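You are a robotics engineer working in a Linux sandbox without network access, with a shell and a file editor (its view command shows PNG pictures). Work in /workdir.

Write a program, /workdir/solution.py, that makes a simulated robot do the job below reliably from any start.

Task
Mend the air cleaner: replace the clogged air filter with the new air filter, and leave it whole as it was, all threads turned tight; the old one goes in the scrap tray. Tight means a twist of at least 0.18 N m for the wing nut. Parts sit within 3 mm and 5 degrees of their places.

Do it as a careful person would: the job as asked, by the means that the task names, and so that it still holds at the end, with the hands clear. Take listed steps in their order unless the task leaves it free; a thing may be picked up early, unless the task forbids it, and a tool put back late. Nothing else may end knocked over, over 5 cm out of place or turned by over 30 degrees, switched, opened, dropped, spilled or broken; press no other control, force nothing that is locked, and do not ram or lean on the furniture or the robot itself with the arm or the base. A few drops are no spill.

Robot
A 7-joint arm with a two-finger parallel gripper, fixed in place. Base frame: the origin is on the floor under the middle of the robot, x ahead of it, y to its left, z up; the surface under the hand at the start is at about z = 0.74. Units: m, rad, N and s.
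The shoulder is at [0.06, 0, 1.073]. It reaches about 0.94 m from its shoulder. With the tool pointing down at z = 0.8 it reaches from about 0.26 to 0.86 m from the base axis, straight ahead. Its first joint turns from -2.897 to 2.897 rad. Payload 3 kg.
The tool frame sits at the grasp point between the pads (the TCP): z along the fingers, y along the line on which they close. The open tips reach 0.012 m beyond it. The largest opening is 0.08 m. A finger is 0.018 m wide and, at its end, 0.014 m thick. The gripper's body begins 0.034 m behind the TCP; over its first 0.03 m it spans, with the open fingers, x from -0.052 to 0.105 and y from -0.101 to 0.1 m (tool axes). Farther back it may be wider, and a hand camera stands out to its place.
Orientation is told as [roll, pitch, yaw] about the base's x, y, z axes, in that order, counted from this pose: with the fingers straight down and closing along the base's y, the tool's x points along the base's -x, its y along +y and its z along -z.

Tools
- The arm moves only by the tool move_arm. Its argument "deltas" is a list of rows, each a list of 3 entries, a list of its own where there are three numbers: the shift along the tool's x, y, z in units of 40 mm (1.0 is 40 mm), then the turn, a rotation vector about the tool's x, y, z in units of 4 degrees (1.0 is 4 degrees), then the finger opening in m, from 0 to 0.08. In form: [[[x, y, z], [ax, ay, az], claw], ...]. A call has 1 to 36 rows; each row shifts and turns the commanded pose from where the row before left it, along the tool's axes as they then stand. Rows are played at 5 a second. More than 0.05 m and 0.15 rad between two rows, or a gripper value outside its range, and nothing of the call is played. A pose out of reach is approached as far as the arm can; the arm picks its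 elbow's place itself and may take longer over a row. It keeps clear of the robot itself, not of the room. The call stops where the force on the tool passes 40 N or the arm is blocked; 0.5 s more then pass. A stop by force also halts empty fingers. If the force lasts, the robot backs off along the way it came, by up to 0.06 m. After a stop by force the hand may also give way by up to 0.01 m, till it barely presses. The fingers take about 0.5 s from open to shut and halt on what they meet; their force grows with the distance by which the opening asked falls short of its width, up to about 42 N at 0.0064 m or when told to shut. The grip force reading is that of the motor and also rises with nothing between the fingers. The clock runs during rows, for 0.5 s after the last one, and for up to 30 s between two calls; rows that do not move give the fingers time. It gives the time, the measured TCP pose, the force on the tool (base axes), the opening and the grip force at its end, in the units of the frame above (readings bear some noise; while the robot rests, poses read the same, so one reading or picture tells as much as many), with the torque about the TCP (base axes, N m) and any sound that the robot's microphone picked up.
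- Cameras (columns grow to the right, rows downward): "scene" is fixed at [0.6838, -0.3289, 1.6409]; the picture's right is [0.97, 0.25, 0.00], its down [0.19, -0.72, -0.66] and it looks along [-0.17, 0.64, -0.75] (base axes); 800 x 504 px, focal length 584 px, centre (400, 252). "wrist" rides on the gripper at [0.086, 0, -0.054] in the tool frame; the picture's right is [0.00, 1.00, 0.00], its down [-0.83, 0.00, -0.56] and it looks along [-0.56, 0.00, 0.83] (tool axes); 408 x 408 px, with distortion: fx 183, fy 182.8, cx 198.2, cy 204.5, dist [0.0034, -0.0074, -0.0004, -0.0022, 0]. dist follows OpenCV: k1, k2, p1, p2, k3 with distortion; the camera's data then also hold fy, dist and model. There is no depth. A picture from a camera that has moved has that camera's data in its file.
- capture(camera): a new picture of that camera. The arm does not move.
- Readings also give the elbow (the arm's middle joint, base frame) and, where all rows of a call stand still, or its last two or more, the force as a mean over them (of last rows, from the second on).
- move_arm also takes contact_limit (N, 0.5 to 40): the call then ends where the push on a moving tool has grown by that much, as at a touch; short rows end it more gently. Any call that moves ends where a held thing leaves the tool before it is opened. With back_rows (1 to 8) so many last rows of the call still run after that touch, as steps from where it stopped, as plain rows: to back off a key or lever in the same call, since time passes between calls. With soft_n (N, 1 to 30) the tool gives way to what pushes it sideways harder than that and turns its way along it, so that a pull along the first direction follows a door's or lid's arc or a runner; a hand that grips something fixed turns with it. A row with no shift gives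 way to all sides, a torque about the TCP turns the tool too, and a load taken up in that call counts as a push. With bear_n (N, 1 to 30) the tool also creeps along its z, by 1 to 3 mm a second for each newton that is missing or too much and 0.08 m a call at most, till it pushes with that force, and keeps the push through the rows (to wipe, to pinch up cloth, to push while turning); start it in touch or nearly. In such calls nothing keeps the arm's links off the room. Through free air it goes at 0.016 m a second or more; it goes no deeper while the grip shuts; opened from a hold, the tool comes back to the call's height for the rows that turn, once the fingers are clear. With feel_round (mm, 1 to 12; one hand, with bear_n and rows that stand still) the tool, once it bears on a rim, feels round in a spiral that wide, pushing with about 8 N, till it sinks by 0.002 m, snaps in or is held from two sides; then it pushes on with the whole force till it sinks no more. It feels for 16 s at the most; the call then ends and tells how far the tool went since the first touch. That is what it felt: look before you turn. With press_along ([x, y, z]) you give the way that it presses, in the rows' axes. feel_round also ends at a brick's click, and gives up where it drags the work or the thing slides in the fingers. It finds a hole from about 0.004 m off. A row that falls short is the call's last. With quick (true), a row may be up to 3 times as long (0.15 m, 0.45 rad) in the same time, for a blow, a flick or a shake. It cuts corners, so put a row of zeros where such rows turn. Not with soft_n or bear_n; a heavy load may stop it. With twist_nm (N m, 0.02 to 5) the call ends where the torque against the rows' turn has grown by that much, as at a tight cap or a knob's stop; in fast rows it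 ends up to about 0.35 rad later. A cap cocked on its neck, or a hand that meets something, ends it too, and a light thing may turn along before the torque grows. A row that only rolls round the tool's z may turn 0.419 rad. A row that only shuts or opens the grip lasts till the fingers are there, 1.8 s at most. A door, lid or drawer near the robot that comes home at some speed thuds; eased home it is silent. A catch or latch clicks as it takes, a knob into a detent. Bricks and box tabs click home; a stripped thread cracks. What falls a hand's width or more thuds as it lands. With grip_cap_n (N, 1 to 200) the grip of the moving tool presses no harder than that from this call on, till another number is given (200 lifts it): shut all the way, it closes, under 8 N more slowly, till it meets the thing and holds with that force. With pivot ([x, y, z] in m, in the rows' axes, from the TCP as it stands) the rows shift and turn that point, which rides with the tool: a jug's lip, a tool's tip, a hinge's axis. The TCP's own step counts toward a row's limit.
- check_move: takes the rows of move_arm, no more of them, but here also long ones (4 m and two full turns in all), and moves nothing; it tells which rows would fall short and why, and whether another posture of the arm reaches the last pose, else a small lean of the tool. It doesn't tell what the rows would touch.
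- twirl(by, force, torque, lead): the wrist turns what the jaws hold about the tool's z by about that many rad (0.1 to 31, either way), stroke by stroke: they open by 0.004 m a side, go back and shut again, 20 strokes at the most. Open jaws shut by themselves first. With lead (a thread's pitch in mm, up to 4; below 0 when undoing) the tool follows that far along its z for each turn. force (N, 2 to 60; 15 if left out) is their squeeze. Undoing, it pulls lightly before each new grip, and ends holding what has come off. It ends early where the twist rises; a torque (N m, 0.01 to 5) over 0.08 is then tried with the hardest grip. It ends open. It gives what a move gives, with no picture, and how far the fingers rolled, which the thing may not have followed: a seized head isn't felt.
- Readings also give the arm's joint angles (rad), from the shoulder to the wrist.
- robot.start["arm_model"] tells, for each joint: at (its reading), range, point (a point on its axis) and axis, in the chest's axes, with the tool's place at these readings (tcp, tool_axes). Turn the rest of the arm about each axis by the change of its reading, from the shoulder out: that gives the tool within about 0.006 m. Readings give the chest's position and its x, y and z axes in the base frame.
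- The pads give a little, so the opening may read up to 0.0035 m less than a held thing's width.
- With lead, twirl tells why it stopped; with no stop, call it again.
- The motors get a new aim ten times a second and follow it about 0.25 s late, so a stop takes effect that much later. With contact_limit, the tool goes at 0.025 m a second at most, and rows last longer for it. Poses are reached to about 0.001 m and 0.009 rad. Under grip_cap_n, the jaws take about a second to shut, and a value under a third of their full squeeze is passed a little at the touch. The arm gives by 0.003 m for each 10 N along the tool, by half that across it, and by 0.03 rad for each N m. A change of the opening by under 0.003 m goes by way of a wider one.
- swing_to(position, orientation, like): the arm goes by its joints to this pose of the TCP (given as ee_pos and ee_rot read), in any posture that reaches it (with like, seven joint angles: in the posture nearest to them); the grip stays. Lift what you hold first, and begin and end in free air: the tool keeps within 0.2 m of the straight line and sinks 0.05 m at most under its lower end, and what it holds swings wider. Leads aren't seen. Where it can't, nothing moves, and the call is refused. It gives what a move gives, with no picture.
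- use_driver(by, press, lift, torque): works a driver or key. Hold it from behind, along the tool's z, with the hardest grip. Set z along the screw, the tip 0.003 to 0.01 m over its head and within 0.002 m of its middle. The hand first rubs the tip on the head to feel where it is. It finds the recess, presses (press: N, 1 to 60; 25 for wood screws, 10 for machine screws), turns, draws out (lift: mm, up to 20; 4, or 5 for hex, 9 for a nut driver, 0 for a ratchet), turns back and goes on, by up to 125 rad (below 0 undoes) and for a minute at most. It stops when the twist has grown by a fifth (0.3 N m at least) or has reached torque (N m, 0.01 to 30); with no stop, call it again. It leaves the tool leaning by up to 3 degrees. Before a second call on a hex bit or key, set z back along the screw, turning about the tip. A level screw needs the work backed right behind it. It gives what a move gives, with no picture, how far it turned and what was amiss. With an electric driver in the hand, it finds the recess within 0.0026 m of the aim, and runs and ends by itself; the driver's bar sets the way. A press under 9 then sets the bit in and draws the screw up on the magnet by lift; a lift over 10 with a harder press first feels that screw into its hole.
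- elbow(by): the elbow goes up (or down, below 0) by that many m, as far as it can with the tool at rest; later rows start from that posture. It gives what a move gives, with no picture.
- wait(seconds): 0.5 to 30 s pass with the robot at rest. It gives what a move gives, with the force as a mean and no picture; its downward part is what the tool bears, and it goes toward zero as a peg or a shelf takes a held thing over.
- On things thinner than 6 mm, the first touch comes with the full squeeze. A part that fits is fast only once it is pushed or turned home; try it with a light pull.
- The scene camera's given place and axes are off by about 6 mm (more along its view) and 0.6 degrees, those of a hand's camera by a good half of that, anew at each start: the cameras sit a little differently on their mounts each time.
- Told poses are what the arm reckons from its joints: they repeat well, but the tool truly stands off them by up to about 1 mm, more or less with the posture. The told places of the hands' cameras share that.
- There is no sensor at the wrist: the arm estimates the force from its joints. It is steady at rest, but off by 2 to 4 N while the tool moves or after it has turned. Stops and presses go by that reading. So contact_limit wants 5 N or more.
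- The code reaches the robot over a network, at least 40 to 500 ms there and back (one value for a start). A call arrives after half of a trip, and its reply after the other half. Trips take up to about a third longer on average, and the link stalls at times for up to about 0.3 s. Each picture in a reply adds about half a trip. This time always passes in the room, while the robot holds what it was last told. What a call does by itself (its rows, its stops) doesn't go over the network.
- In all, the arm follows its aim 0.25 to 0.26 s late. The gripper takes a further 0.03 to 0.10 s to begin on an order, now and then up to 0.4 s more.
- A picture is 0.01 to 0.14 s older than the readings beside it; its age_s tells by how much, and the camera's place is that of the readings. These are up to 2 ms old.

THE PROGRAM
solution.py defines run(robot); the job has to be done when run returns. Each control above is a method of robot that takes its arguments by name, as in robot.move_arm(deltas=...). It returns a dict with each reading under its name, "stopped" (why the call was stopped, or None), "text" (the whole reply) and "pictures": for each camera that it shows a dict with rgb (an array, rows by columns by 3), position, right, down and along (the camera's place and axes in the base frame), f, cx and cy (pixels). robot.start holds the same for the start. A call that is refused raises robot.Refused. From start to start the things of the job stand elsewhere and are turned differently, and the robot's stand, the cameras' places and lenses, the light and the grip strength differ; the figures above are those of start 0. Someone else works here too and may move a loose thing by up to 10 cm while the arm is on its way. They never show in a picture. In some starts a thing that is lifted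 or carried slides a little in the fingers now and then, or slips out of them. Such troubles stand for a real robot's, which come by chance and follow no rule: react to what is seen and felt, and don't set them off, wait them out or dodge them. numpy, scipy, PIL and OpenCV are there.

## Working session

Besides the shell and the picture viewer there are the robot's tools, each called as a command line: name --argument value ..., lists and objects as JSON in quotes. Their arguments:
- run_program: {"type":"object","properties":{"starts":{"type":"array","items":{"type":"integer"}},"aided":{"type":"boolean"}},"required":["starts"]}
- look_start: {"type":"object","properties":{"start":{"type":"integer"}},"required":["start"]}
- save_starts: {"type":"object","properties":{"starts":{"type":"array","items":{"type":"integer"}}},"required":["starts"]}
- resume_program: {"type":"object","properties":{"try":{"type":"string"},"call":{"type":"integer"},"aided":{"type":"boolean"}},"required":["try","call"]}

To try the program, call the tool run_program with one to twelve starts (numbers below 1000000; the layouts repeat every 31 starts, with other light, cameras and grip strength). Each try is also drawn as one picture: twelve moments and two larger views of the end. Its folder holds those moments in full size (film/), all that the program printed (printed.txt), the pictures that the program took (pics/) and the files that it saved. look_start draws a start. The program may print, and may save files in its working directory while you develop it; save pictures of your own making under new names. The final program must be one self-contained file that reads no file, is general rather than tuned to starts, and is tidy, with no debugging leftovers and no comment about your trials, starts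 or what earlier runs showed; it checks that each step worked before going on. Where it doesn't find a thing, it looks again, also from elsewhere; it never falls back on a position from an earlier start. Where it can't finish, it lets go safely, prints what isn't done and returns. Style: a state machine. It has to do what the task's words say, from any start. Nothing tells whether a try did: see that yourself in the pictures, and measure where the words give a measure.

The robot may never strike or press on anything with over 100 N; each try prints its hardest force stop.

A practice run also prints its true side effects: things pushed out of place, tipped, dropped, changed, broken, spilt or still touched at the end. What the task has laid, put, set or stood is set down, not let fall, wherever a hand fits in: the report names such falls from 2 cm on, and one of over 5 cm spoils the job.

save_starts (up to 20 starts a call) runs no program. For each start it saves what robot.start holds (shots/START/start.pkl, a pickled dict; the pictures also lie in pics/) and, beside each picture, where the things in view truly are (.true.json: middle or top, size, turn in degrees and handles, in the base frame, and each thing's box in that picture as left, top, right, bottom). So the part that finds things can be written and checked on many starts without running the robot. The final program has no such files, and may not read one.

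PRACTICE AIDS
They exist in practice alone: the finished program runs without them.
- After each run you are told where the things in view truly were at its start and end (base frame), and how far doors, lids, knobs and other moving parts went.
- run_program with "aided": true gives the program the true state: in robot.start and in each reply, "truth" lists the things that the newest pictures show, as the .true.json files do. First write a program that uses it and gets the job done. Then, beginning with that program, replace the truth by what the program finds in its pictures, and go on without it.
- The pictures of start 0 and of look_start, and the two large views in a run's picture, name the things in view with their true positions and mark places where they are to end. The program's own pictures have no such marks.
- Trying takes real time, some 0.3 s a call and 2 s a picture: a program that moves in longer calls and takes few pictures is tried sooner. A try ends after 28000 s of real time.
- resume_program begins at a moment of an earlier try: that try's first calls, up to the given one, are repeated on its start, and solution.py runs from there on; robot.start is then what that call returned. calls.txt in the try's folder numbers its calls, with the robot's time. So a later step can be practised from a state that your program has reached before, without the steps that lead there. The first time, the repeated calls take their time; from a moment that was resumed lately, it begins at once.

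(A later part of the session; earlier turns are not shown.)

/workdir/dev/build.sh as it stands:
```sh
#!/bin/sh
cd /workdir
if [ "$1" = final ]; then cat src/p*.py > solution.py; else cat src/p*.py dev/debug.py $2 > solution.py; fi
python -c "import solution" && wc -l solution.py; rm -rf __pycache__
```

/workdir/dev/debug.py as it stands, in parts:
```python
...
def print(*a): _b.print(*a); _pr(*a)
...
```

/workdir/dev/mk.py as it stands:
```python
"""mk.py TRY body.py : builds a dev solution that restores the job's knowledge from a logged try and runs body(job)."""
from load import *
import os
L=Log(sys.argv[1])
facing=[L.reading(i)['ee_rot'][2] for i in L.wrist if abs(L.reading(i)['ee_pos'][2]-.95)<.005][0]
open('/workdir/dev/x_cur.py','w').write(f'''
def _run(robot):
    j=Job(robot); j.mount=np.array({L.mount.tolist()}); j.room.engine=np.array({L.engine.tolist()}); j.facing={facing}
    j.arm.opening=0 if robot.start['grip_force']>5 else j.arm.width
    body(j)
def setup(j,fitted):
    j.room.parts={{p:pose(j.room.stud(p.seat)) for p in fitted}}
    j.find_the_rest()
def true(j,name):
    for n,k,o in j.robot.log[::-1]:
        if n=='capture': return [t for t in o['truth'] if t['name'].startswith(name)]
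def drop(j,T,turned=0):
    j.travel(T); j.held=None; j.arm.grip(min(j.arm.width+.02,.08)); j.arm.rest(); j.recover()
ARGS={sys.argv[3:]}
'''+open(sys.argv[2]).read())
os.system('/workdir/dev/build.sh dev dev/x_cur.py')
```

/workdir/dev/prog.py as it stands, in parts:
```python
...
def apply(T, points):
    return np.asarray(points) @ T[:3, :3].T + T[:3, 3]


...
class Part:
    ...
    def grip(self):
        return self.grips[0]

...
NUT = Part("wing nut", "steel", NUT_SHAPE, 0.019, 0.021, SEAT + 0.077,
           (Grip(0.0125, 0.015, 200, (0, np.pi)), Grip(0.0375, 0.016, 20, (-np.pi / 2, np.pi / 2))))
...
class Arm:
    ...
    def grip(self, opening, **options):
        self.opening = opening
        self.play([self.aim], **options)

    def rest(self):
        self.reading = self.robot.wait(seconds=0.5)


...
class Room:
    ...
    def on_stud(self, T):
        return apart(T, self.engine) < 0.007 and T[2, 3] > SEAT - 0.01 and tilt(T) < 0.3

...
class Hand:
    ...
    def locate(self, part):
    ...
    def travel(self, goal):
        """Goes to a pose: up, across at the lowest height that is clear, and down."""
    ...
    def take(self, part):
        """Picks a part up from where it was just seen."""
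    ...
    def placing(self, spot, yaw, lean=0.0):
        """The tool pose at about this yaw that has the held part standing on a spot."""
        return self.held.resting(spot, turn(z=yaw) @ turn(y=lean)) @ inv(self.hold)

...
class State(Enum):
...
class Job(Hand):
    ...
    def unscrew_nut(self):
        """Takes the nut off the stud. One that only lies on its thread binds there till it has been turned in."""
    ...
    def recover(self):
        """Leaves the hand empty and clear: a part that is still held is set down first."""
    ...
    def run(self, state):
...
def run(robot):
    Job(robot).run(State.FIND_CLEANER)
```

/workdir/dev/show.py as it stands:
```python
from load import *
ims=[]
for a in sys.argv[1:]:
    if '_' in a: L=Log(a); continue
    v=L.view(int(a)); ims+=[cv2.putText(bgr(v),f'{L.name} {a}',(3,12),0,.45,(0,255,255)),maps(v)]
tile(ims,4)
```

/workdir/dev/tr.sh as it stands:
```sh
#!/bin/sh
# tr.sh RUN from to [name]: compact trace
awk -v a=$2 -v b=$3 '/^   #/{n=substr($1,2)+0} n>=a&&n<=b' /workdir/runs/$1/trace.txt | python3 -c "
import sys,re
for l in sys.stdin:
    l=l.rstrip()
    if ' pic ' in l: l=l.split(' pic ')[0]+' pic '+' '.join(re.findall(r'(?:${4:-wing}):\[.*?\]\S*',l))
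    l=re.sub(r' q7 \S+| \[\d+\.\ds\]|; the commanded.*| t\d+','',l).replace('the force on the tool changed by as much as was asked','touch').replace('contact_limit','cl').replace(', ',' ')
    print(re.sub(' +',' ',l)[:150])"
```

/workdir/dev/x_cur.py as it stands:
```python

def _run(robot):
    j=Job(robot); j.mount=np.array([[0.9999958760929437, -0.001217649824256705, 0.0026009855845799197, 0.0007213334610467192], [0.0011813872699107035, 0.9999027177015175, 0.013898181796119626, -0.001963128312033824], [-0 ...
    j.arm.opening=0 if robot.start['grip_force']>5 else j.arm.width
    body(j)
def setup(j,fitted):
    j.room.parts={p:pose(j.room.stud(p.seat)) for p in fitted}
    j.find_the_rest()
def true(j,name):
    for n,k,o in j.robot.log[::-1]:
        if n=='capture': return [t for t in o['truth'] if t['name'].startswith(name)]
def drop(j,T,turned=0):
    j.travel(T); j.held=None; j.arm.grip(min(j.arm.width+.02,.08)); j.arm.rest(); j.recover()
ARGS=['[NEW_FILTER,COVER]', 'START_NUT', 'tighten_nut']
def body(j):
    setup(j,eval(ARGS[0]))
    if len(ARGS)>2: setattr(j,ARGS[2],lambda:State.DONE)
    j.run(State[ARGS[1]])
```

```bash
cd /workdir; dev/tr.sh 022_start4 6 46 'wing'
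```

```text
 #6 r3 [0.5609 0.1559 1.0999] [0.005 0.004 0.777] F [0.6 -0.1 0.7] Mz -0.05 w 0.0619
 #7 pic wing:[0.481 0.39 0.746]y79.0t114
 sightings(wing nut) -> ((<[0.4912 0.3931 0.7468] yaw -92.4 tilt 90.0> 0.7143) (<[0.2976 0.6132 0.7468] yaw 67.7 tilt 90.0> 0.4000)) 
 #8 r19 [0.5251 0.4351 0.8159] [0.0 -0.002 0.777] F [2.0 -0.1 0.7] Mz 0.01 w 0.0619
 #9 pic wing:[0.481 0.39 0.746]y79.0t114
 sightings(wing nut) -> ((<[0.4903 0.3887 0.7468] yaw -98.4 tilt 90.0> 0.9333)) 
 examine(wing nut [0.4808 0.3935 0.7468]) -> <[0.4903 0.3887 0.7468] yaw -98.4 tilt 90.0> 
 choose(<generator object Hand.grasps at 0x7f3497f8cca0> wing nut) -> (<[0.4744 0.3911 0.7563] yaw 171.6 tilt 155.7> Grip(width=0.0375 height=0.016 sq
 #10 r12 [0.4747 0.3901 0.8049] [0.0 -0.426 -0.15] F [0.0 0.4 0.3] Mz 0.04 w 0.0539
 #11 pic wing:[0.481 0.39 0.746]y79.0t114
 follow <[0.4903 0.3887 0.7468] yaw -98.4 tilt 90.0> (<[0.4932 0.3855 0.7468] yaw -104.3 tilt 90.0> 0.7465)
 #12 r13 {'cl': 5.5} [0.4739 0.3904 0.7567] [-0.002 -0.426 -0.146] F [1.3 -0.6 0.8] Mz 0.06 w 0.0539
 #13 r1 {'grip_cap_n': 20} [0.4739 0.3903 0.7566] [-0.002 -0.424 -0.146] F [1.4 -0.6 0.7] Mz 0.01 w 0.0371
 #14 r2 [0.4739 0.3906 0.7765] [-0.002 -0.424 -0.146] F [1.1 -0.5 0.0] Mz -0.22 w 0.0371
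 lift(wing nut 0.0200) -> None <[-0.0109 0. 0.0157] yaw 180.0 tilt 114.3>
 #15 check_move every row is in reach
 choose(<generator object Hand.placings at 0x7f3497f990e0> wing nut) -> (<[0.458 0.3111 0.7606] yaw -113.0 tilt 131.5> Grip(width=0.0375 height=0.016 
 #16 r14 [0.4767 0.3245 0.871] [-0.007 0.0 0.775] F [0.2 0.0 0.2] Mz -0.08 w 0.0371
 #17 pic wing:[0.478 0.326 0.859]y134.0t90
 check_hold() -> True <[-0.0109 0. 0.0157] yaw 180.0 tilt 114.3>
 #18 r13 [0.4585 0.3114 0.7853] [0.002 0.846 1.175] F [-0.3 -1.1 0.9] Mz 0.04 w 0.0371
 #19 r11 {'cl': 5.5} [0.458 0.3106 0.7608] [0.003 0.846 1.175] F [-0.6 0.1 0.3] Mz -0.09 w 0.0371 stopped in row 11: touch
 lower(<[0.458 0.3111 0.7606] yaw -113.0 tilt 131.5>) -> 0.0002 
 #20 r1 [0.4581 0.3105 0.7609] [0.002 0.846 1.175] F [-0.7 0.1 0.3] Mz -0.09 w 0.0531
 #21 r3 [0.4577 0.3112 0.8012] [0.002 0.845 1.175] F [-0.2 -0.5 -1.5] Mz -0.31 w 0.0531
 start_nut() -> State.START_NUT =========
 #22 r11 [0.4975 0.3455 0.8031] [0.002 0.002 0.775] F [1.6 0.7 -0.2] Mz -0.27 w 0.0531
 #23 pic wing:[0.452 0.296 0.746]y157.0t90
 sightings(wing nut) -> ((<[0.4566 0.3051 0.7468] yaw -25.9 tilt 90.0> 1.0000)) 
 examine(wing nut [0.455 0.3036 0.7522]) -> <[0.4566 0.3051 0.7468] yaw -25.9 tilt 90.0> 
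 choose(<generator object Hand.grasps at 0x7f3497f8cca0> wing nut) -> (<[0.4496 0.2907 0.7563] yaw -115.9 tilt 155.7> Grip(width=0.0375 height=0.016 s
 #24 r8 [0.4498 0.2913 0.8054] [-0.009 -0.424 1.118] F [1.4 2.5 -0.1] Mz -0.18 w 0.0531
 #25 pic wing:[0.452 0.296 0.746]y157.0t90
 follow <[0.4566 0.3051 0.7468] yaw -25.9 tilt 90.0> (<[0.4565 0.3078 0.7468] yaw -23.5 tilt 90.0> 1.0000)
 #26 r13 {'cl': 5.5} [0.4496 0.2908 0.7564] [0.002 -0.422 1.115] F [-0.1 -0.1 0.3] Mz 0.1 w 0.0531
 #27 r1 {'grip_cap_n': 20} [0.4495 0.291 0.7564] [0.002 -0.422 1.115] F [-0.3 -0.4 0.4] Mz 0.13 w 0.0374
 #28 r2 [0.4489 0.2902 0.7763] [0.002 -0.422 1.115] F [0.2 -0.4 -0.6] Mz -0.2 w 0.0374
 lift(wing nut 0.0200) -> None <[-0.0105 0. 0.0152] yaw 180.0 tilt 114.2>
 #29 check_move every row is in reach
 choose(<generator object Hand.placings at 0x7f3497f990e0> wing nut) -> (<[0.458 0.3111 0.7599] yaw -113.0 tilt 131.4> Grip(width=0.0375 height=0.016 
 #30 r10 [0.4761 0.3245 0.8706] [-0.002 -0.002 0.78] F [-0.8 -0.6 0.1] Mz -0.03 w 0.0374
 #31 pic wing:[0.477 0.326 0.859]y138.0t66
 check_hold() -> True <[-0.0105 0. 0.0152] yaw 180.0 tilt 114.2>
 #32 r13 [0.4579 0.3113 0.7851] [0.005 0.845 1.168] F [-2.3 -1.6 -0.2] Mz 0.14 w 0.0374
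 #33 r11 {'cl': 5.5} [0.4572 0.3111 0.7602] [0.005 0.846 1.169] F [0.2 -0.5 0.0] Mz -0.03 w 0.0373 stopped in row 11: touch
 lower(<[0.458 0.3111 0.7599] yaw -113.0 tilt 131.4>) -> 0.0003 
 #34 r1 [0.4572 0.3112 0.7601] [-0.003 0.852 1.162] F [0.3 0.4 -0.4] Mz 0.06 w 0.0533
 #35 r3 [0.4572 0.3112 0.8003] [-0.003 0.852 1.162] F [0.6 0.1 0.0] Mz -0.1 w 0.0533
 start_nut() -> State.START_NUT =========
 #36 r11 [0.497 0.3465 0.8025] [0.0 0.002 0.782] F [0.4 0.9 0.1] Mz 0.01 w 0.0533
 #37 pic wing:[0.455 0.308 0.75]y156.0t0
 sightings(wing nut) -> ((<[0.4539 0.3072 0.74 ] yaw 156.3 tilt 0.0> 0.9873)) 
 examine(wing nut [0.4542 0.3041 0.7523]) -> <[0.4539 0.3072 0.74 ] yaw 156.3 tilt 0.0> 
 choose(<generator object Hand.grasps at 0x7f3497f8cca0> wing nut) -> (<[0.4539 0.3072 0.755 ] yaw 156.3 tilt 180.0> Grip(width=0.0125 height=0.015 sq
 #38 r11 [0.4543 0.3071 0.7856] [-0.005 0.0 -0.419] F [3.6 -1.4 0.9] Mz 0.19 w 0.0282
 #39 pic wing:[0.455 0.308 0.75]y156.0t0
 follow <[0.4539 0.3072 0.74 ] yaw 156.3 tilt 0.0> (<[0.4533 0.3071 0.74 ] yaw 156.9 tilt 0.0> 0.9654)
 #40 r8 {'cl': 5.5} [0.4537 0.3073 0.7547] [0.003 0.0 -0.408] F [-0.7 -0.3 0.0] Mz 0.1 w 0.0282
 #41 r1 {'grip_cap_n': 200} [0.4538 0.3072 0.7548] [0.004 0.0 -0.41] F [-0.6 -0.1 0.1] Mz 0.06 w 0.0125
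 #42 r2 [0.4539 0.3071 0.7755] [0.004 0.0 -0.408] F [0.6 0.3 -1.5] Mz -0.15 w 0.0125
 lift(wing nut 0.0200) -> None <[-0.0001 0. 0.0148] yaw 180.0 tilt 180.0>
 #43 r26 [0.6114 0.2049 0.9352] [0.0 0.003 2.34] F [-2.6 4.3 -0.6] Mz -0.33 w 0.0125
 check_hold() -> True <[-0.0001 0. 0.0148] yaw 180.0 tilt 180.0>
 #44 r1 [0.6101 0.2056 0.9275] [0.0 0.003 2.349] F [-2.7 3.8 -1.3] Mz -0.16 w 0.0125
 #45 r1 [0.6108 0.2054 0.9278] [0.0 0.003 2.349] F [-2.6 4.4 -1.5] Mz -0.18 w 0.0125
 #46 r7 {'cl': 5.5} [0.6116 0.2056 0.9122] [-0.005 -0.005 2.349] F [0.5 -1.3 0.7] Mz 0.03 w 0.0125 stopped in row 7: touch
 lower(<[0.6108 0.2053 0.9128] yaw -45.5 tilt 180.0>) -> -0.0006 
```

```bash
cd /workdir/dev; export OMP_NUM_THREADS=1; cat > b_drop.py <<'E'
def body(j):
    """args: fitted, part, state, end, list of (x,y,z,yaw,lean) drops in the engine frame"""
    fitted,part=eval(ARGS[0]),eval(ARGS[1])
    setup(j,fitted)
    if NUT not in fitted: j.locate(NUT)
    setattr(j,ARGS[3],lambda:State.DONE)
    for x,y,z,yaw,lean in eval(ARGS[4]):
        T=j.locate(part)
        j.unscrew_nut() if part is NUT and j.room.on_stud(T) else j.take(part)
        j.travel(j.placing(apply(j.room.engine,(x,y,z)),j.facing+yaw,lean)); j.arm.grip(min(j.arm.width+.02,.08)); j.arm.rest()
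        j.held=None; j.recover()
        print('DROPPED',(x,y,z,yaw,lean),'at call',len(j.robot.log)); j.run(State[ARGS[2]])
        print('at call',len(j.robot.log))
E
python mk.py 012_start10 b_drop.py '[]' NEW_FILTER FIT_NEW_FILTER fit_cover '[(-0.1,-0.02,0.06,0,-0.9),(0.012,0,0.175,0,0),(0.03,-0.01,0.175,0,0)]'
```

```text
1404 solution.py
```

resume_program --try "012_start10" --call 140 --aided true

```text
start 10: the program ran to its end; ended at 351 s after 78 calls; force stops 0; side effects: none; picture: runs/023_start10/film.png
truly, at the start (base frame, m): new air filter middle [0.581, -0.171, 0.766], turned 140.0 degrees; air cleaner cover middle [0.578, -0.237, 0.853], turned -90.0 degrees; wing nut middle [0.578, -0.237, 0.902], turned -90.0 degrees; scrap top [0.603, -0.497, 0.744], turned -90.0 degrees
truly, at the end (base frame, m): new air filter middle [0.532, -0.137, 0.768], turned -89.0 degrees; air cleaner cover middle [0.458, -0.16, 0.778], turned -91.0 degrees; wing nut middle [0.437, -0.278, 0.75], turned 0.0 degrees; clogged air filter middle [0.608, -0.496, 0.77], turned -90.0 degrees; scrap top [0.603, -0.497, 0.744], turned -90.0 degrees; air cleaner leaflet middle [0.816, 0.084, 0.873], turned -104.0 degrees; scrap tray middle [0.603, -0.497, 0.756], turned -90.0 degrees
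DROPPED (-0.1, -0.02, 0.06, 0, -0.9) at call 25
While trying to fit the new filter: there is no room for the hand at the new filter.
While trying to fit the new filter: there is no room for the hand at the new filter.
While trying to fit the new filter: there is no room for the hand at the new filter.
While trying to fit the new filter: there is no room for the hand at the new filter.
While trying to fit the new filter: there is no room for the hand at the new filter.
While trying to fit the new filter: there is no room for the hand at the new filter.
While trying to fit the new filter: there is no room for the hand at the new filter.
While trying to fit the new filter: there is no room for the hand at the new filter.
While trying to fit the new filter: there is no room for the hand at the new filter.
While trying to fit the new filter: there is no room for the hand at the new filter.
Not done: fit the new filter; fit the cover; start the wing nut on its thread; tighten the wing nut; check the finished work.
at call 77
CRASH  File "solution.py", line 1346, in w
    t=_time.process_time(); r=fn(*a,**k)
                              ~~^^^^^^^^
  File "solution.py", line 830, in choose
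    raise Trouble(f"there is no room for the hand at the {part.name}")
<run_path>.Trouble: there is no room for the hand at the new filter
```

```bash
cd /workdir; dev/tr.sh 023_start10 18 32 'new|air'; cd dev; python show.py 023_start10:012_start10 26 31
```

```text
 #18 r2 [0.582 -0.1569 0.8174] [0.003 0.003 -1.037] F [0.6 1.1 -1.9] Mz -0.06 w 0.0541
 lift(new filter 0.0200) -> None <[0.0001 0. 0.053 ] yaw 180.0 tilt 179.9>
 #19 r19 [0.5361 -0.1374 0.8548] [0.0 -0.901 0.009] F [2.2 -0.9 0.7] Mz -0.19 w 0.0541
 #20 r1 [0.5362 -0.1369 0.8547] [0.0 -0.901 0.007] F [2.6 -1.3 0.8] Mz -0.14 w 0.0741
 #21 r0 {'seconds': 0.5} [0.5362 -0.1369 0.8547] [0.0 -0.901 0.007] F [2.6 -1.3 0.7] Mz -0.13 w 0.0741
 #22 r0 {'seconds': 0.5} [0.5362 -0.1369 0.8547] [0.0 -0.901 0.007] F [2.5 -1.0 0.7] Mz -0.16 w 0.0741
 #23 r1 [0.5362 -0.1369 0.8547] [0.0 -0.901 0.007] F [2.5 -1.1 0.8] Mz -0.13 w 0.0801
 #24 r7 [0.5358 -0.1373 0.9809] [0.002 -0.897 0.007] F [2.5 -0.9 0.4] Mz -0.06 w 0.0801
DROPPED (-0.1 -0.02 0.06 0 -0.9) at call 25
 #25 r12 [0.5072 -0.2368 1.1003] [0.0 -0.002 0.012] F [3.2 -0.5 -2.0] Mz -0.33 w 0.0801
 #26 pic new:[0.532 -0.137 0.768]y-89.0t90 air:[0.458 -0.16 0.778]y-91.0t0
 sightings(new filter) -> ((<[ 0.563 -0.1349 0.768 ] yaw -88.7 tilt 90.0> 0.9070)) 
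 #27 r11 [0.5972 -0.1344 0.8976] [0.0 -0.002 0.01] F [3.6 -1.1 0.1] Mz -0.17 w 0.0801
 #28 pic new:[0.532 -0.137 0.768]y-89.0t90 air:[0.458 -0.16 0.778]y-91.0t0
 sightings(new filter) -> ((<[ 0.5582 -0.1365 0.768 ] yaw -88.3 tilt 90.0> 0.9773)) 
 examine(new filter [ 0.537 -0.1355 0.768 ]) -> <[ 0.5582 -0.1365 0.768 ] yaw -88.3 tilt 90.0> 
While trying to fit the new filter: there is no room for the hand at the new filter.
 #29 r0 {'seconds': 0.5} [0.5972 -0.1348 0.8977] [0.0 -0.003 0.01] F [3.6 -1.4 -0.1] Mz -0.14 w 0.0801
 #30 r1 [0.5972 -0.1348 0.8977] [0.0 -0.003 0.01] F [3.7 -1.2 -0.1] Mz -0.17 w 0.0801
 #31 r5 [0.5971 -0.1347 0.9813] [-0.002 -0.003 0.012] F [3.7 -1.2 -0.8] Mz -0.32 w 0.0801
 #32 r5 [0.5921 -0.1364 0.8979] [0.0 0.002 0.01] F [2.3 -0.8 0.5] Mz -0.27 w 0.0801Traceback (most recent call last):
  File "/workdir/dev/show.py", line 5, in <module>
    v=L.view(int(a)); ims+=[cv2.putText(bgr(v),f'{L.name} {a}',(3,12),0,.45,(0,255,255)),maps(v)]
  File "/workdir/dev/load.py", line 46, in view
    c=s.L[i][1]['camera']; p=s.L[i][2]['pictures'][c]
      ~~~~~~~~~^^^^^^^^^^
KeyError: 'camera'
```

```bash
cd /workdir/dev; python show.py 023_start10:012_start10 26 28 && echo ok
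```

```text
ok
```

View /workdir/dev/a.png

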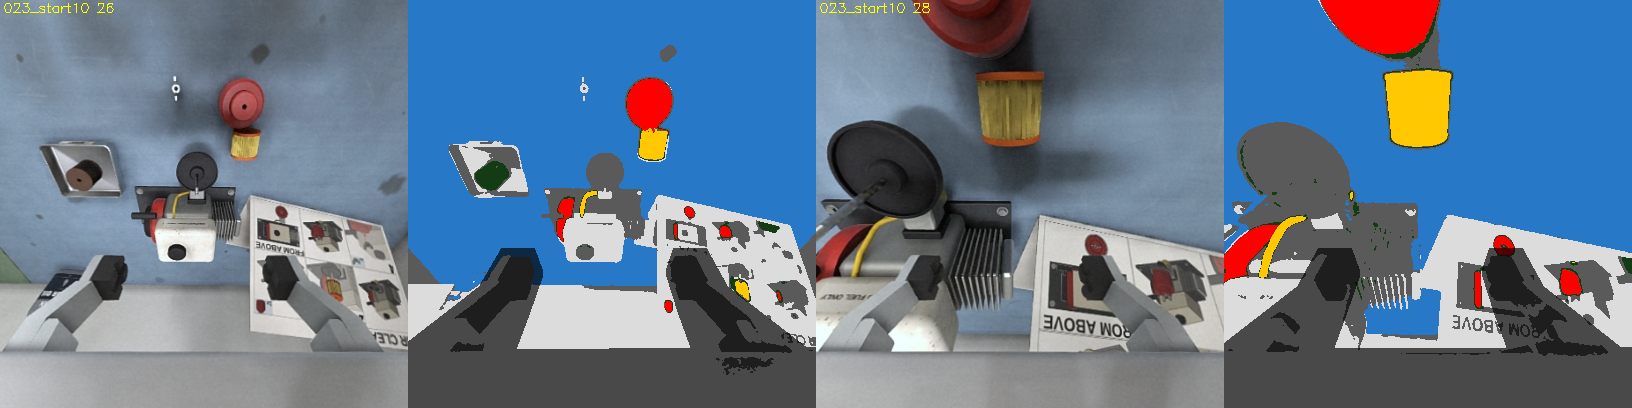

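```bash
cd /workdir; dev/build.sh dev
```

```text
1377 solution.py
```

run_program --starts '[11,12,13,14,15,16,17,18,19,22,24,25]' --aided true

```text
start 11: the program ran to its end; ended at 428 s after 276 calls; force stops 0; side effects: none; picture: runs/024_start11/film.png
truly, at the start (base frame, m): new air filter middle [0.45, 0.513, 0.766], turned 38.0 degrees; air cleaner cover middle [0.612, 0.276, 0.853], turned -45.0 degrees; wing nut middle [0.612, 0.276, 0.902], turned -45.0 degrees; scrap top [0.813, 0.11, 0.744], turned -45.0 degrees
truly, at the end (base frame, m): air cleaner cover middle [0.611, 0.278, 0.853], turned -46.0 degrees; wing nut middle [0.612, 0.276, 0.902], turned 55.0 degrees; clogged air filter middle [0.816, 0.113, 0.77], turned -45.0 degrees; scrap top [0.813, 0.11, 0.744], turned -45.0 degrees; scrap tray middle [0.813, 0.11, 0.756], turned -45.0 degrees
solution.py:944: UserWarning: Gimbal lock detected. Setting third angle to zero since it is not possible to uniquely determine all angles.
  yield cost + 4 * abs(lean) + self.awkwardness(T), T, self.grip
The wing nut holds a twist of 0.90 N m.
The air cleaner is mended.

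start 12: the program ran to its end; ended at 418 s after 267 calls; force stops 0; side effects: none; picture: runs/024_start12/film.png
truly, at the start (base frame, m): new air filter middle [0.123, 0.507, 0.766], turned 41.0 degrees; air cleaner cover middle [0.137, 0.628, 0.853], turned 0.0 degrees; wing nut middle [0.137, 0.628, 0.902], turned 0.0 degrees; scrap top [0.397, 0.653, 0.744], turned 0.0 degrees; scrap tray middle [0.397, 0.653, 0.756], turned 0.0 degrees
truly, at the end (base frame, m): air cleaner cover middle [0.137, 0.629, 0.853], turned -3.0 degrees; wing nut middle [0.137, 0.628, 0.902], turned 132.0 degrees; clogged air filter middle [0.397, 0.655, 0.77], turned -6.0 degrees; scrap top [0.397, 0.653, 0.744], turned 0.0 degrees; scrap tray middle [0.397, 0.653, 0.756], turned 0.0 degrees
solution.py:944: UserWarning: Gimbal lock detected. Setting third angle to zero since it is not possible to uniquely determine all angles.
  yield cost + 4 * abs(lean) + self.awkwardness(T), T, self.grip
The wing nut holds a twist of 0.34 N m.
The air cleaner is mended.

start 13: the program ran to its end; ended at 485 s after 274 calls; force stops 0; side effects: none; picture: runs/024_start13/film.png
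truly, at the start (base frame, m): new air filter middle [0.149, 0.533, 0.766], turned -33.0 degrees; air cleaner cover middle [0.287, 0.528, 0.853], turned 0.0 degrees; wing nut middle [0.287, 0.528, 0.902], turned 0.0 degrees; scrap top [0.547, 0.553, 0.744], turned 0.0 degrees
truly, at the end (base frame, m): air cleaner cover middle [0.287, 0.529, 0.853], turned 0.0 degrees; wing nut middle [0.287, 0.528, 0.902], turned 103.0 degrees; clogged air filter middle [0.547, 0.557, 0.77], turned 0.0 degrees; scrap top [0.547, 0.553, 0.744], turned 0.0 degrees; scrap tray middle [0.547, 0.553, 0.756], turned 0.0 degrees
The wing nut holds a twist of 0.33 N m.
The air cleaner is mended.

start 14: the program ran to its end; ended at 507 s after 314 calls; force stops 0; side effects: none; picture: runs/024_start14/film.png
truly, at the start (base frame, m): new air filter middle [0.046, 0.572, 0.766], turned -39.0 degrees; air cleaner cover middle [0.187, 0.578, 0.853], turned 0.0 degrees; wing nut middle [0.187, 0.578, 0.902], turned 0.0 degrees; scrap top [0.447, 0.603, 0.744], turned 0.0 degrees
truly, at the end (base frame, m): air cleaner cover middle [0.187, 0.577, 0.853], turned 0.0 degrees; wing nut middle [0.187, 0.578, 0.902], turned 135.0 degrees; clogged air filter middle [0.447, 0.605, 0.77], turned -14.0 degrees; scrap top [0.447, 0.603, 0.744], turned 0.0 degrees; scrap tray middle [0.447, 0.603, 0.756], turned 0.0 degrees
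solution.py:944: UserWarning: Gimbal lock detected. Setting third angle to zero since it is not possible to uniquely determine all angles.
  yield cost + 4 * abs(lean) + self.awkwardness(T), T, self.grip
While trying to put the clogged filter in the scrap tray: the arm stopped: stopped in row 7: the held thing left the tool; the commanded pose is now the measured one.
While trying to fit the cover: the arm stopped: stopped in row 3: the held thing left the tool; the commanded pose is now the measured one.
While trying to start the wing nut on its thread: the wing nut doesn't go down the stud.
The wing nut holds a twist of 0.33 N m.
The air cleaner is mended.

start 15: the program ran to its end; ended at 482 s after 276 calls; force stops 0; side effects: none; picture: runs/024_start15/film.png
truly, at the start (base frame, m): new air filter middle [0.421, 0.471, 0.766], turned 168.0 degrees; air cleaner cover middle [0.541, 0.347, 0.853], turned -45.0 degrees; wing nut middle [0.541, 0.347, 0.902], turned -45.0 degrees; scrap top [0.742, 0.181, 0.744], turned -45.0 degrees
truly, at the end (base frame, m): air cleaner cover middle [0.541, 0.347, 0.853], turned -49.0 degrees; wing nut middle [0.541, 0.347, 0.902], turned 84.0 degrees; clogged air filter middle [0.744, 0.185, 0.77], turned -45.0 degrees; scrap top [0.742, 0.181, 0.744], turned -45.0 degrees; scrap tray middle [0.742, 0.181, 0.756], turned -45.0 degrees
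solution.py:944: UserWarning: Gimbal lock detected. Setting third angle to zero since it is not possible to uniquely determine all angles.
  yield cost + 4 * abs(lean) + self.awkwardness(T), T, self.grip
While trying to fit the new filter: the new filter is no longer where it was.
The wing nut holds a twist of 0.36 N m.
The air cleaner is mended.

start 16: the program ran to its end; ended at 427 s after 271 calls; force stops 0; side effects: none; picture: runs/024_start16/film.png
truly, at the start (base frame, m): new air filter middle [0.154, 0.348, 0.766], turned 90.0 degrees; air cleaner cover middle [0.187, 0.528, 0.853], turned 0.0 degrees; wing nut middle [0.187, 0.528, 0.902], turned 0.0 degrees; scrap top [0.447, 0.553, 0.744], turned 0.0 degrees
truly, at the end (base frame, m): air cleaner cover middle [0.186, 0.528, 0.853], turned 0.0 degrees; wing nut middle [0.187, 0.528, 0.902], turned 115.0 degrees; clogged air filter middle [0.445, 0.556, 0.77], turned 0.0 degrees; scrap top [0.447, 0.553, 0.744], turned 0.0 degrees; scrap tray middle [0.447, 0.553, 0.756], turned 0.0 degrees
The wing nut holds a twist of 0.46 N m.
The air cleaner is mended.

start 17: the program ran to its end; ended at 437 s after 270 calls; force stops 1, the hardest at 40 N; side effects: none; picture: runs/024_start17/film.png
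truly, at the start (base frame, m): new air filter middle [0.494, 0.596, 0.766], turned -63.0 degrees; air cleaner cover middle [0.612, 0.347, 0.853], turned -45.0 degrees; wing nut middle [0.612, 0.347, 0.902], turned -45.0 degrees; scrap top [0.813, 0.181, 0.744], turned -45.0 degrees
truly, at the end (base frame, m): air cleaner cover middle [0.612, 0.348, 0.854], turned -45.0 degrees; wing nut middle [0.612, 0.347, 0.908], turned 100.0 degrees; clogged air filter middle [0.814, 0.183, 0.77], turned -45.0 degrees; scrap tray middle [0.813, 0.181, 0.756], turned -45.0 degrees
solution.py:944: UserWarning: Gimbal lock detected. Setting third angle to zero since it is not possible to uniquely determine all angles.
  yield cost + 4 * abs(lean) + self.awkwardness(T), T, self.grip
While trying to start the wing nut on its thread: the wing nut doesn't go down the stud.
While trying to start the wing nut on its thread: the fingers have not closed on the wing nut.
While trying to start the wing nut on its thread: the fingers have not closed on the wing nut.
While trying to start the wing nut on its thread: the fingers have not closed on the wing nut.
While trying to start the wing nut on its thread: the fingers have not closed on the wing nut.
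While trying to start the wing nut on its thread: the fingers have not closed on the wing nut.
While trying to start the wing nut on its thread: the fingers have not closed on the wing nut.
While trying to start the wing nut on its thread: the fingers have not closed on the wing nut.
While trying to start the wing nut on its thread: the fingers have not closed on the wing nut.
While trying to start the wing nut on its thread: the fingers have not closed on the wing nut.
Not done: start the wing nut on its thread; tighten the wing nut; check the finished work.

start 18: the program ran to its end; ended at 490 s after 282 calls; force stops 0; side effects: none; picture: runs/024_start18/film.png
truly, at the start (base frame, m): new air filter middle [0.044, 0.505, 0.766], turned -85.0 degrees; air cleaner cover middle [0.187, 0.528, 0.853], turned 0.0 degrees; wing nut middle [0.187, 0.528, 0.902], turned 0.0 degrees; scrap top [0.447, 0.553, 0.744], turned 0.0 degrees
truly, at the end (base frame, m): air cleaner cover middle [0.187, 0.527, 0.853], turned 0.0 degrees; wing nut middle [0.187, 0.528, 0.902], turned 121.0 degrees; clogged air filter middle [0.447, 0.555, 0.77], turned 0.0 degrees; scrap top [0.447, 0.553, 0.744], turned 0.0 degrees; scrap tray middle [0.447, 0.553, 0.756], turned 0.0 degrees
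solution.py:944: UserWarning: Gimbal lock detected. Setting third angle to zero since it is not possible to uniquely determine all angles.
  yield cost + 4 * abs(lean) + self.awkwardness(T), T, self.grip
While trying to tighten the wing nut: the wing nut has only taken 0.23 N m.
The wing nut holds a twist of 0.63 N m.
The air cleaner is mended.

start 19: the program ran to its end; ended at 466 s after 297 calls; force stops 0; side effects: none; picture: runs/024_start19/film.png
truly, at the start (base frame, m): new air filter middle [0.034, 0.534, 0.766], turned 57.0 degrees; air cleaner cover middle [0.137, 0.578, 0.853], turned 0.0 degrees; wing nut middle [0.137, 0.578, 0.902], turned 0.0 degrees; scrap top [0.397, 0.603, 0.744], turned 0.0 degrees
truly, at the end (base frame, m): air cleaner cover middle [0.137, 0.578, 0.853], turned 0.0 degrees; wing nut middle [0.137, 0.578, 0.902], turned 132.0 degrees; clogged air filter middle [0.395, 0.606, 0.77], turned 17.0 degrees; scrap top [0.397, 0.603, 0.744], turned 0.0 degrees; scrap tray middle [0.397, 0.603, 0.756], turned 0.0 degrees
solution.py:944: UserWarning: Gimbal lock detected. Setting third angle to zero since it is not possible to uniquely determine all angles.
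  yield cost + 4 * abs(lean) + self.awkwardness(T), T, self.grip
While trying to put the clogged filter in the scrap tray: the fingers have not closed on the clogged filter.
While trying to put the clogged filter in the scrap tray: the fingers have not closed on the clogged filter.
The wing nut holds a twist of 0.44 N m.
The air cleaner is mended.

start 22: the program ran to its end; ended at 554 s after 303 calls; force stops 0; side effects: none; picture: runs/024_start22/film.png
truly, at the start (base frame, m): new air filter middle [0.112, 0.63, 0.766], turned 158.0 degrees; air cleaner cover middle [0.237, 0.628, 0.853], turned 0.0 degrees; wing nut middle [0.237, 0.628, 0.902], turned 0.0 degrees; scrap top [0.497, 0.653, 0.744], turned 0.0 degrees
truly, at the end (base frame, m): air cleaner cover middle [0.236, 0.629, 0.853], turned 0.0 degrees; wing nut middle [0.237, 0.628, 0.902], turned 113.0 degrees; clogged air filter middle [0.495, 0.657, 0.77], turned 0.0 degrees; scrap top [0.497, 0.653, 0.744], turned 0.0 degrees; scrap tray middle [0.497, 0.653, 0.756], turned 0.0 degrees
solution.py:944: UserWarning: Gimbal lock detected. Setting third angle to zero since it is not possible to uniquely determine all angles.
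  yield cost + 4 * abs(lean) + self.awkwardness(T), T, self.grip
While trying to tighten the wing nut: the wing nut has only taken 0.19 N m.
The wing nut holds a twist of 0.68 N m.
The air cleaner is mended.

start 24: the program ran to its end; ended at 556 s after 292 calls; force stops 0; side effects: none; picture: runs/024_start24/film.png
truly, at the start (base frame, m): new air filter middle [0.292, 0.483, 0.766], turned -102.0 degrees; air cleaner cover middle [0.237, 0.628, 0.853], turned 0.0 degrees; wing nut middle [0.237, 0.628, 0.902], turned 0.0 degrees; scrap top [0.497, 0.653, 0.744], turned 0.0 degrees
truly, at the end (base frame, m): air cleaner cover middle [0.236, 0.629, 0.853], turned 0.0 degrees; wing nut middle [0.237, 0.628, 0.902], turned 117.0 degrees; clogged air filter middle [0.495, 0.655, 0.77], turned 0.0 degrees; scrap top [0.497, 0.653, 0.744], turned 0.0 degrees; scrap tray middle [0.497, 0.653, 0.756], turned 0.0 degrees
solution.py:944: UserWarning: Gimbal lock detected. Setting third angle to zero since it is not possible to uniquely determine all angles.
  yield cost + 4 * abs(lean) + self.awkwardness(T), T, self.grip
The wing nut holds a twist of 0.59 N m.
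The air cleaner is mended.

start 25: the program ran to its end; ended at 526 s after 279 calls; force stops 0; side effects: none; picture: runs/024_start25/film.png
truly, at the start (base frame, m): new air filter middle [0.416, 0.493, 0.766], turned -140.0 degrees; air cleaner cover middle [0.612, 0.206, 0.853], turned -45.0 degrees; wing nut middle [0.612, 0.206, 0.902], turned -45.0 degrees; scrap top [0.813, 0.04, 0.744], turned -45.0 degrees; air cleaner leaflet middle [0.591, 0.622, 0.873], turned -65.0 degrees
truly, at the end (base frame, m): air cleaner cover middle [0.612, 0.205, 0.853], turned -45.0 degrees; wing nut middle [0.612, 0.206, 0.902], turned 89.0 degrees; clogged air filter middle [0.816, 0.04, 0.77], turned -45.0 degrees; scrap top [0.813, 0.04, 0.744], turned -45.0 degrees; scrap tray middle [0.813, 0.04, 0.756], turned -45.0 degrees
solution.py:944: UserWarning: Gimbal lock detected. Setting third angle to zero since it is not possible to uniquely determine all angles.
  yield cost + 4 * abs(lean) + self.awkwardness(T), T, self.grip
The wing nut holds a twist of 0.34 N m.
The air cleaner is mended.
```

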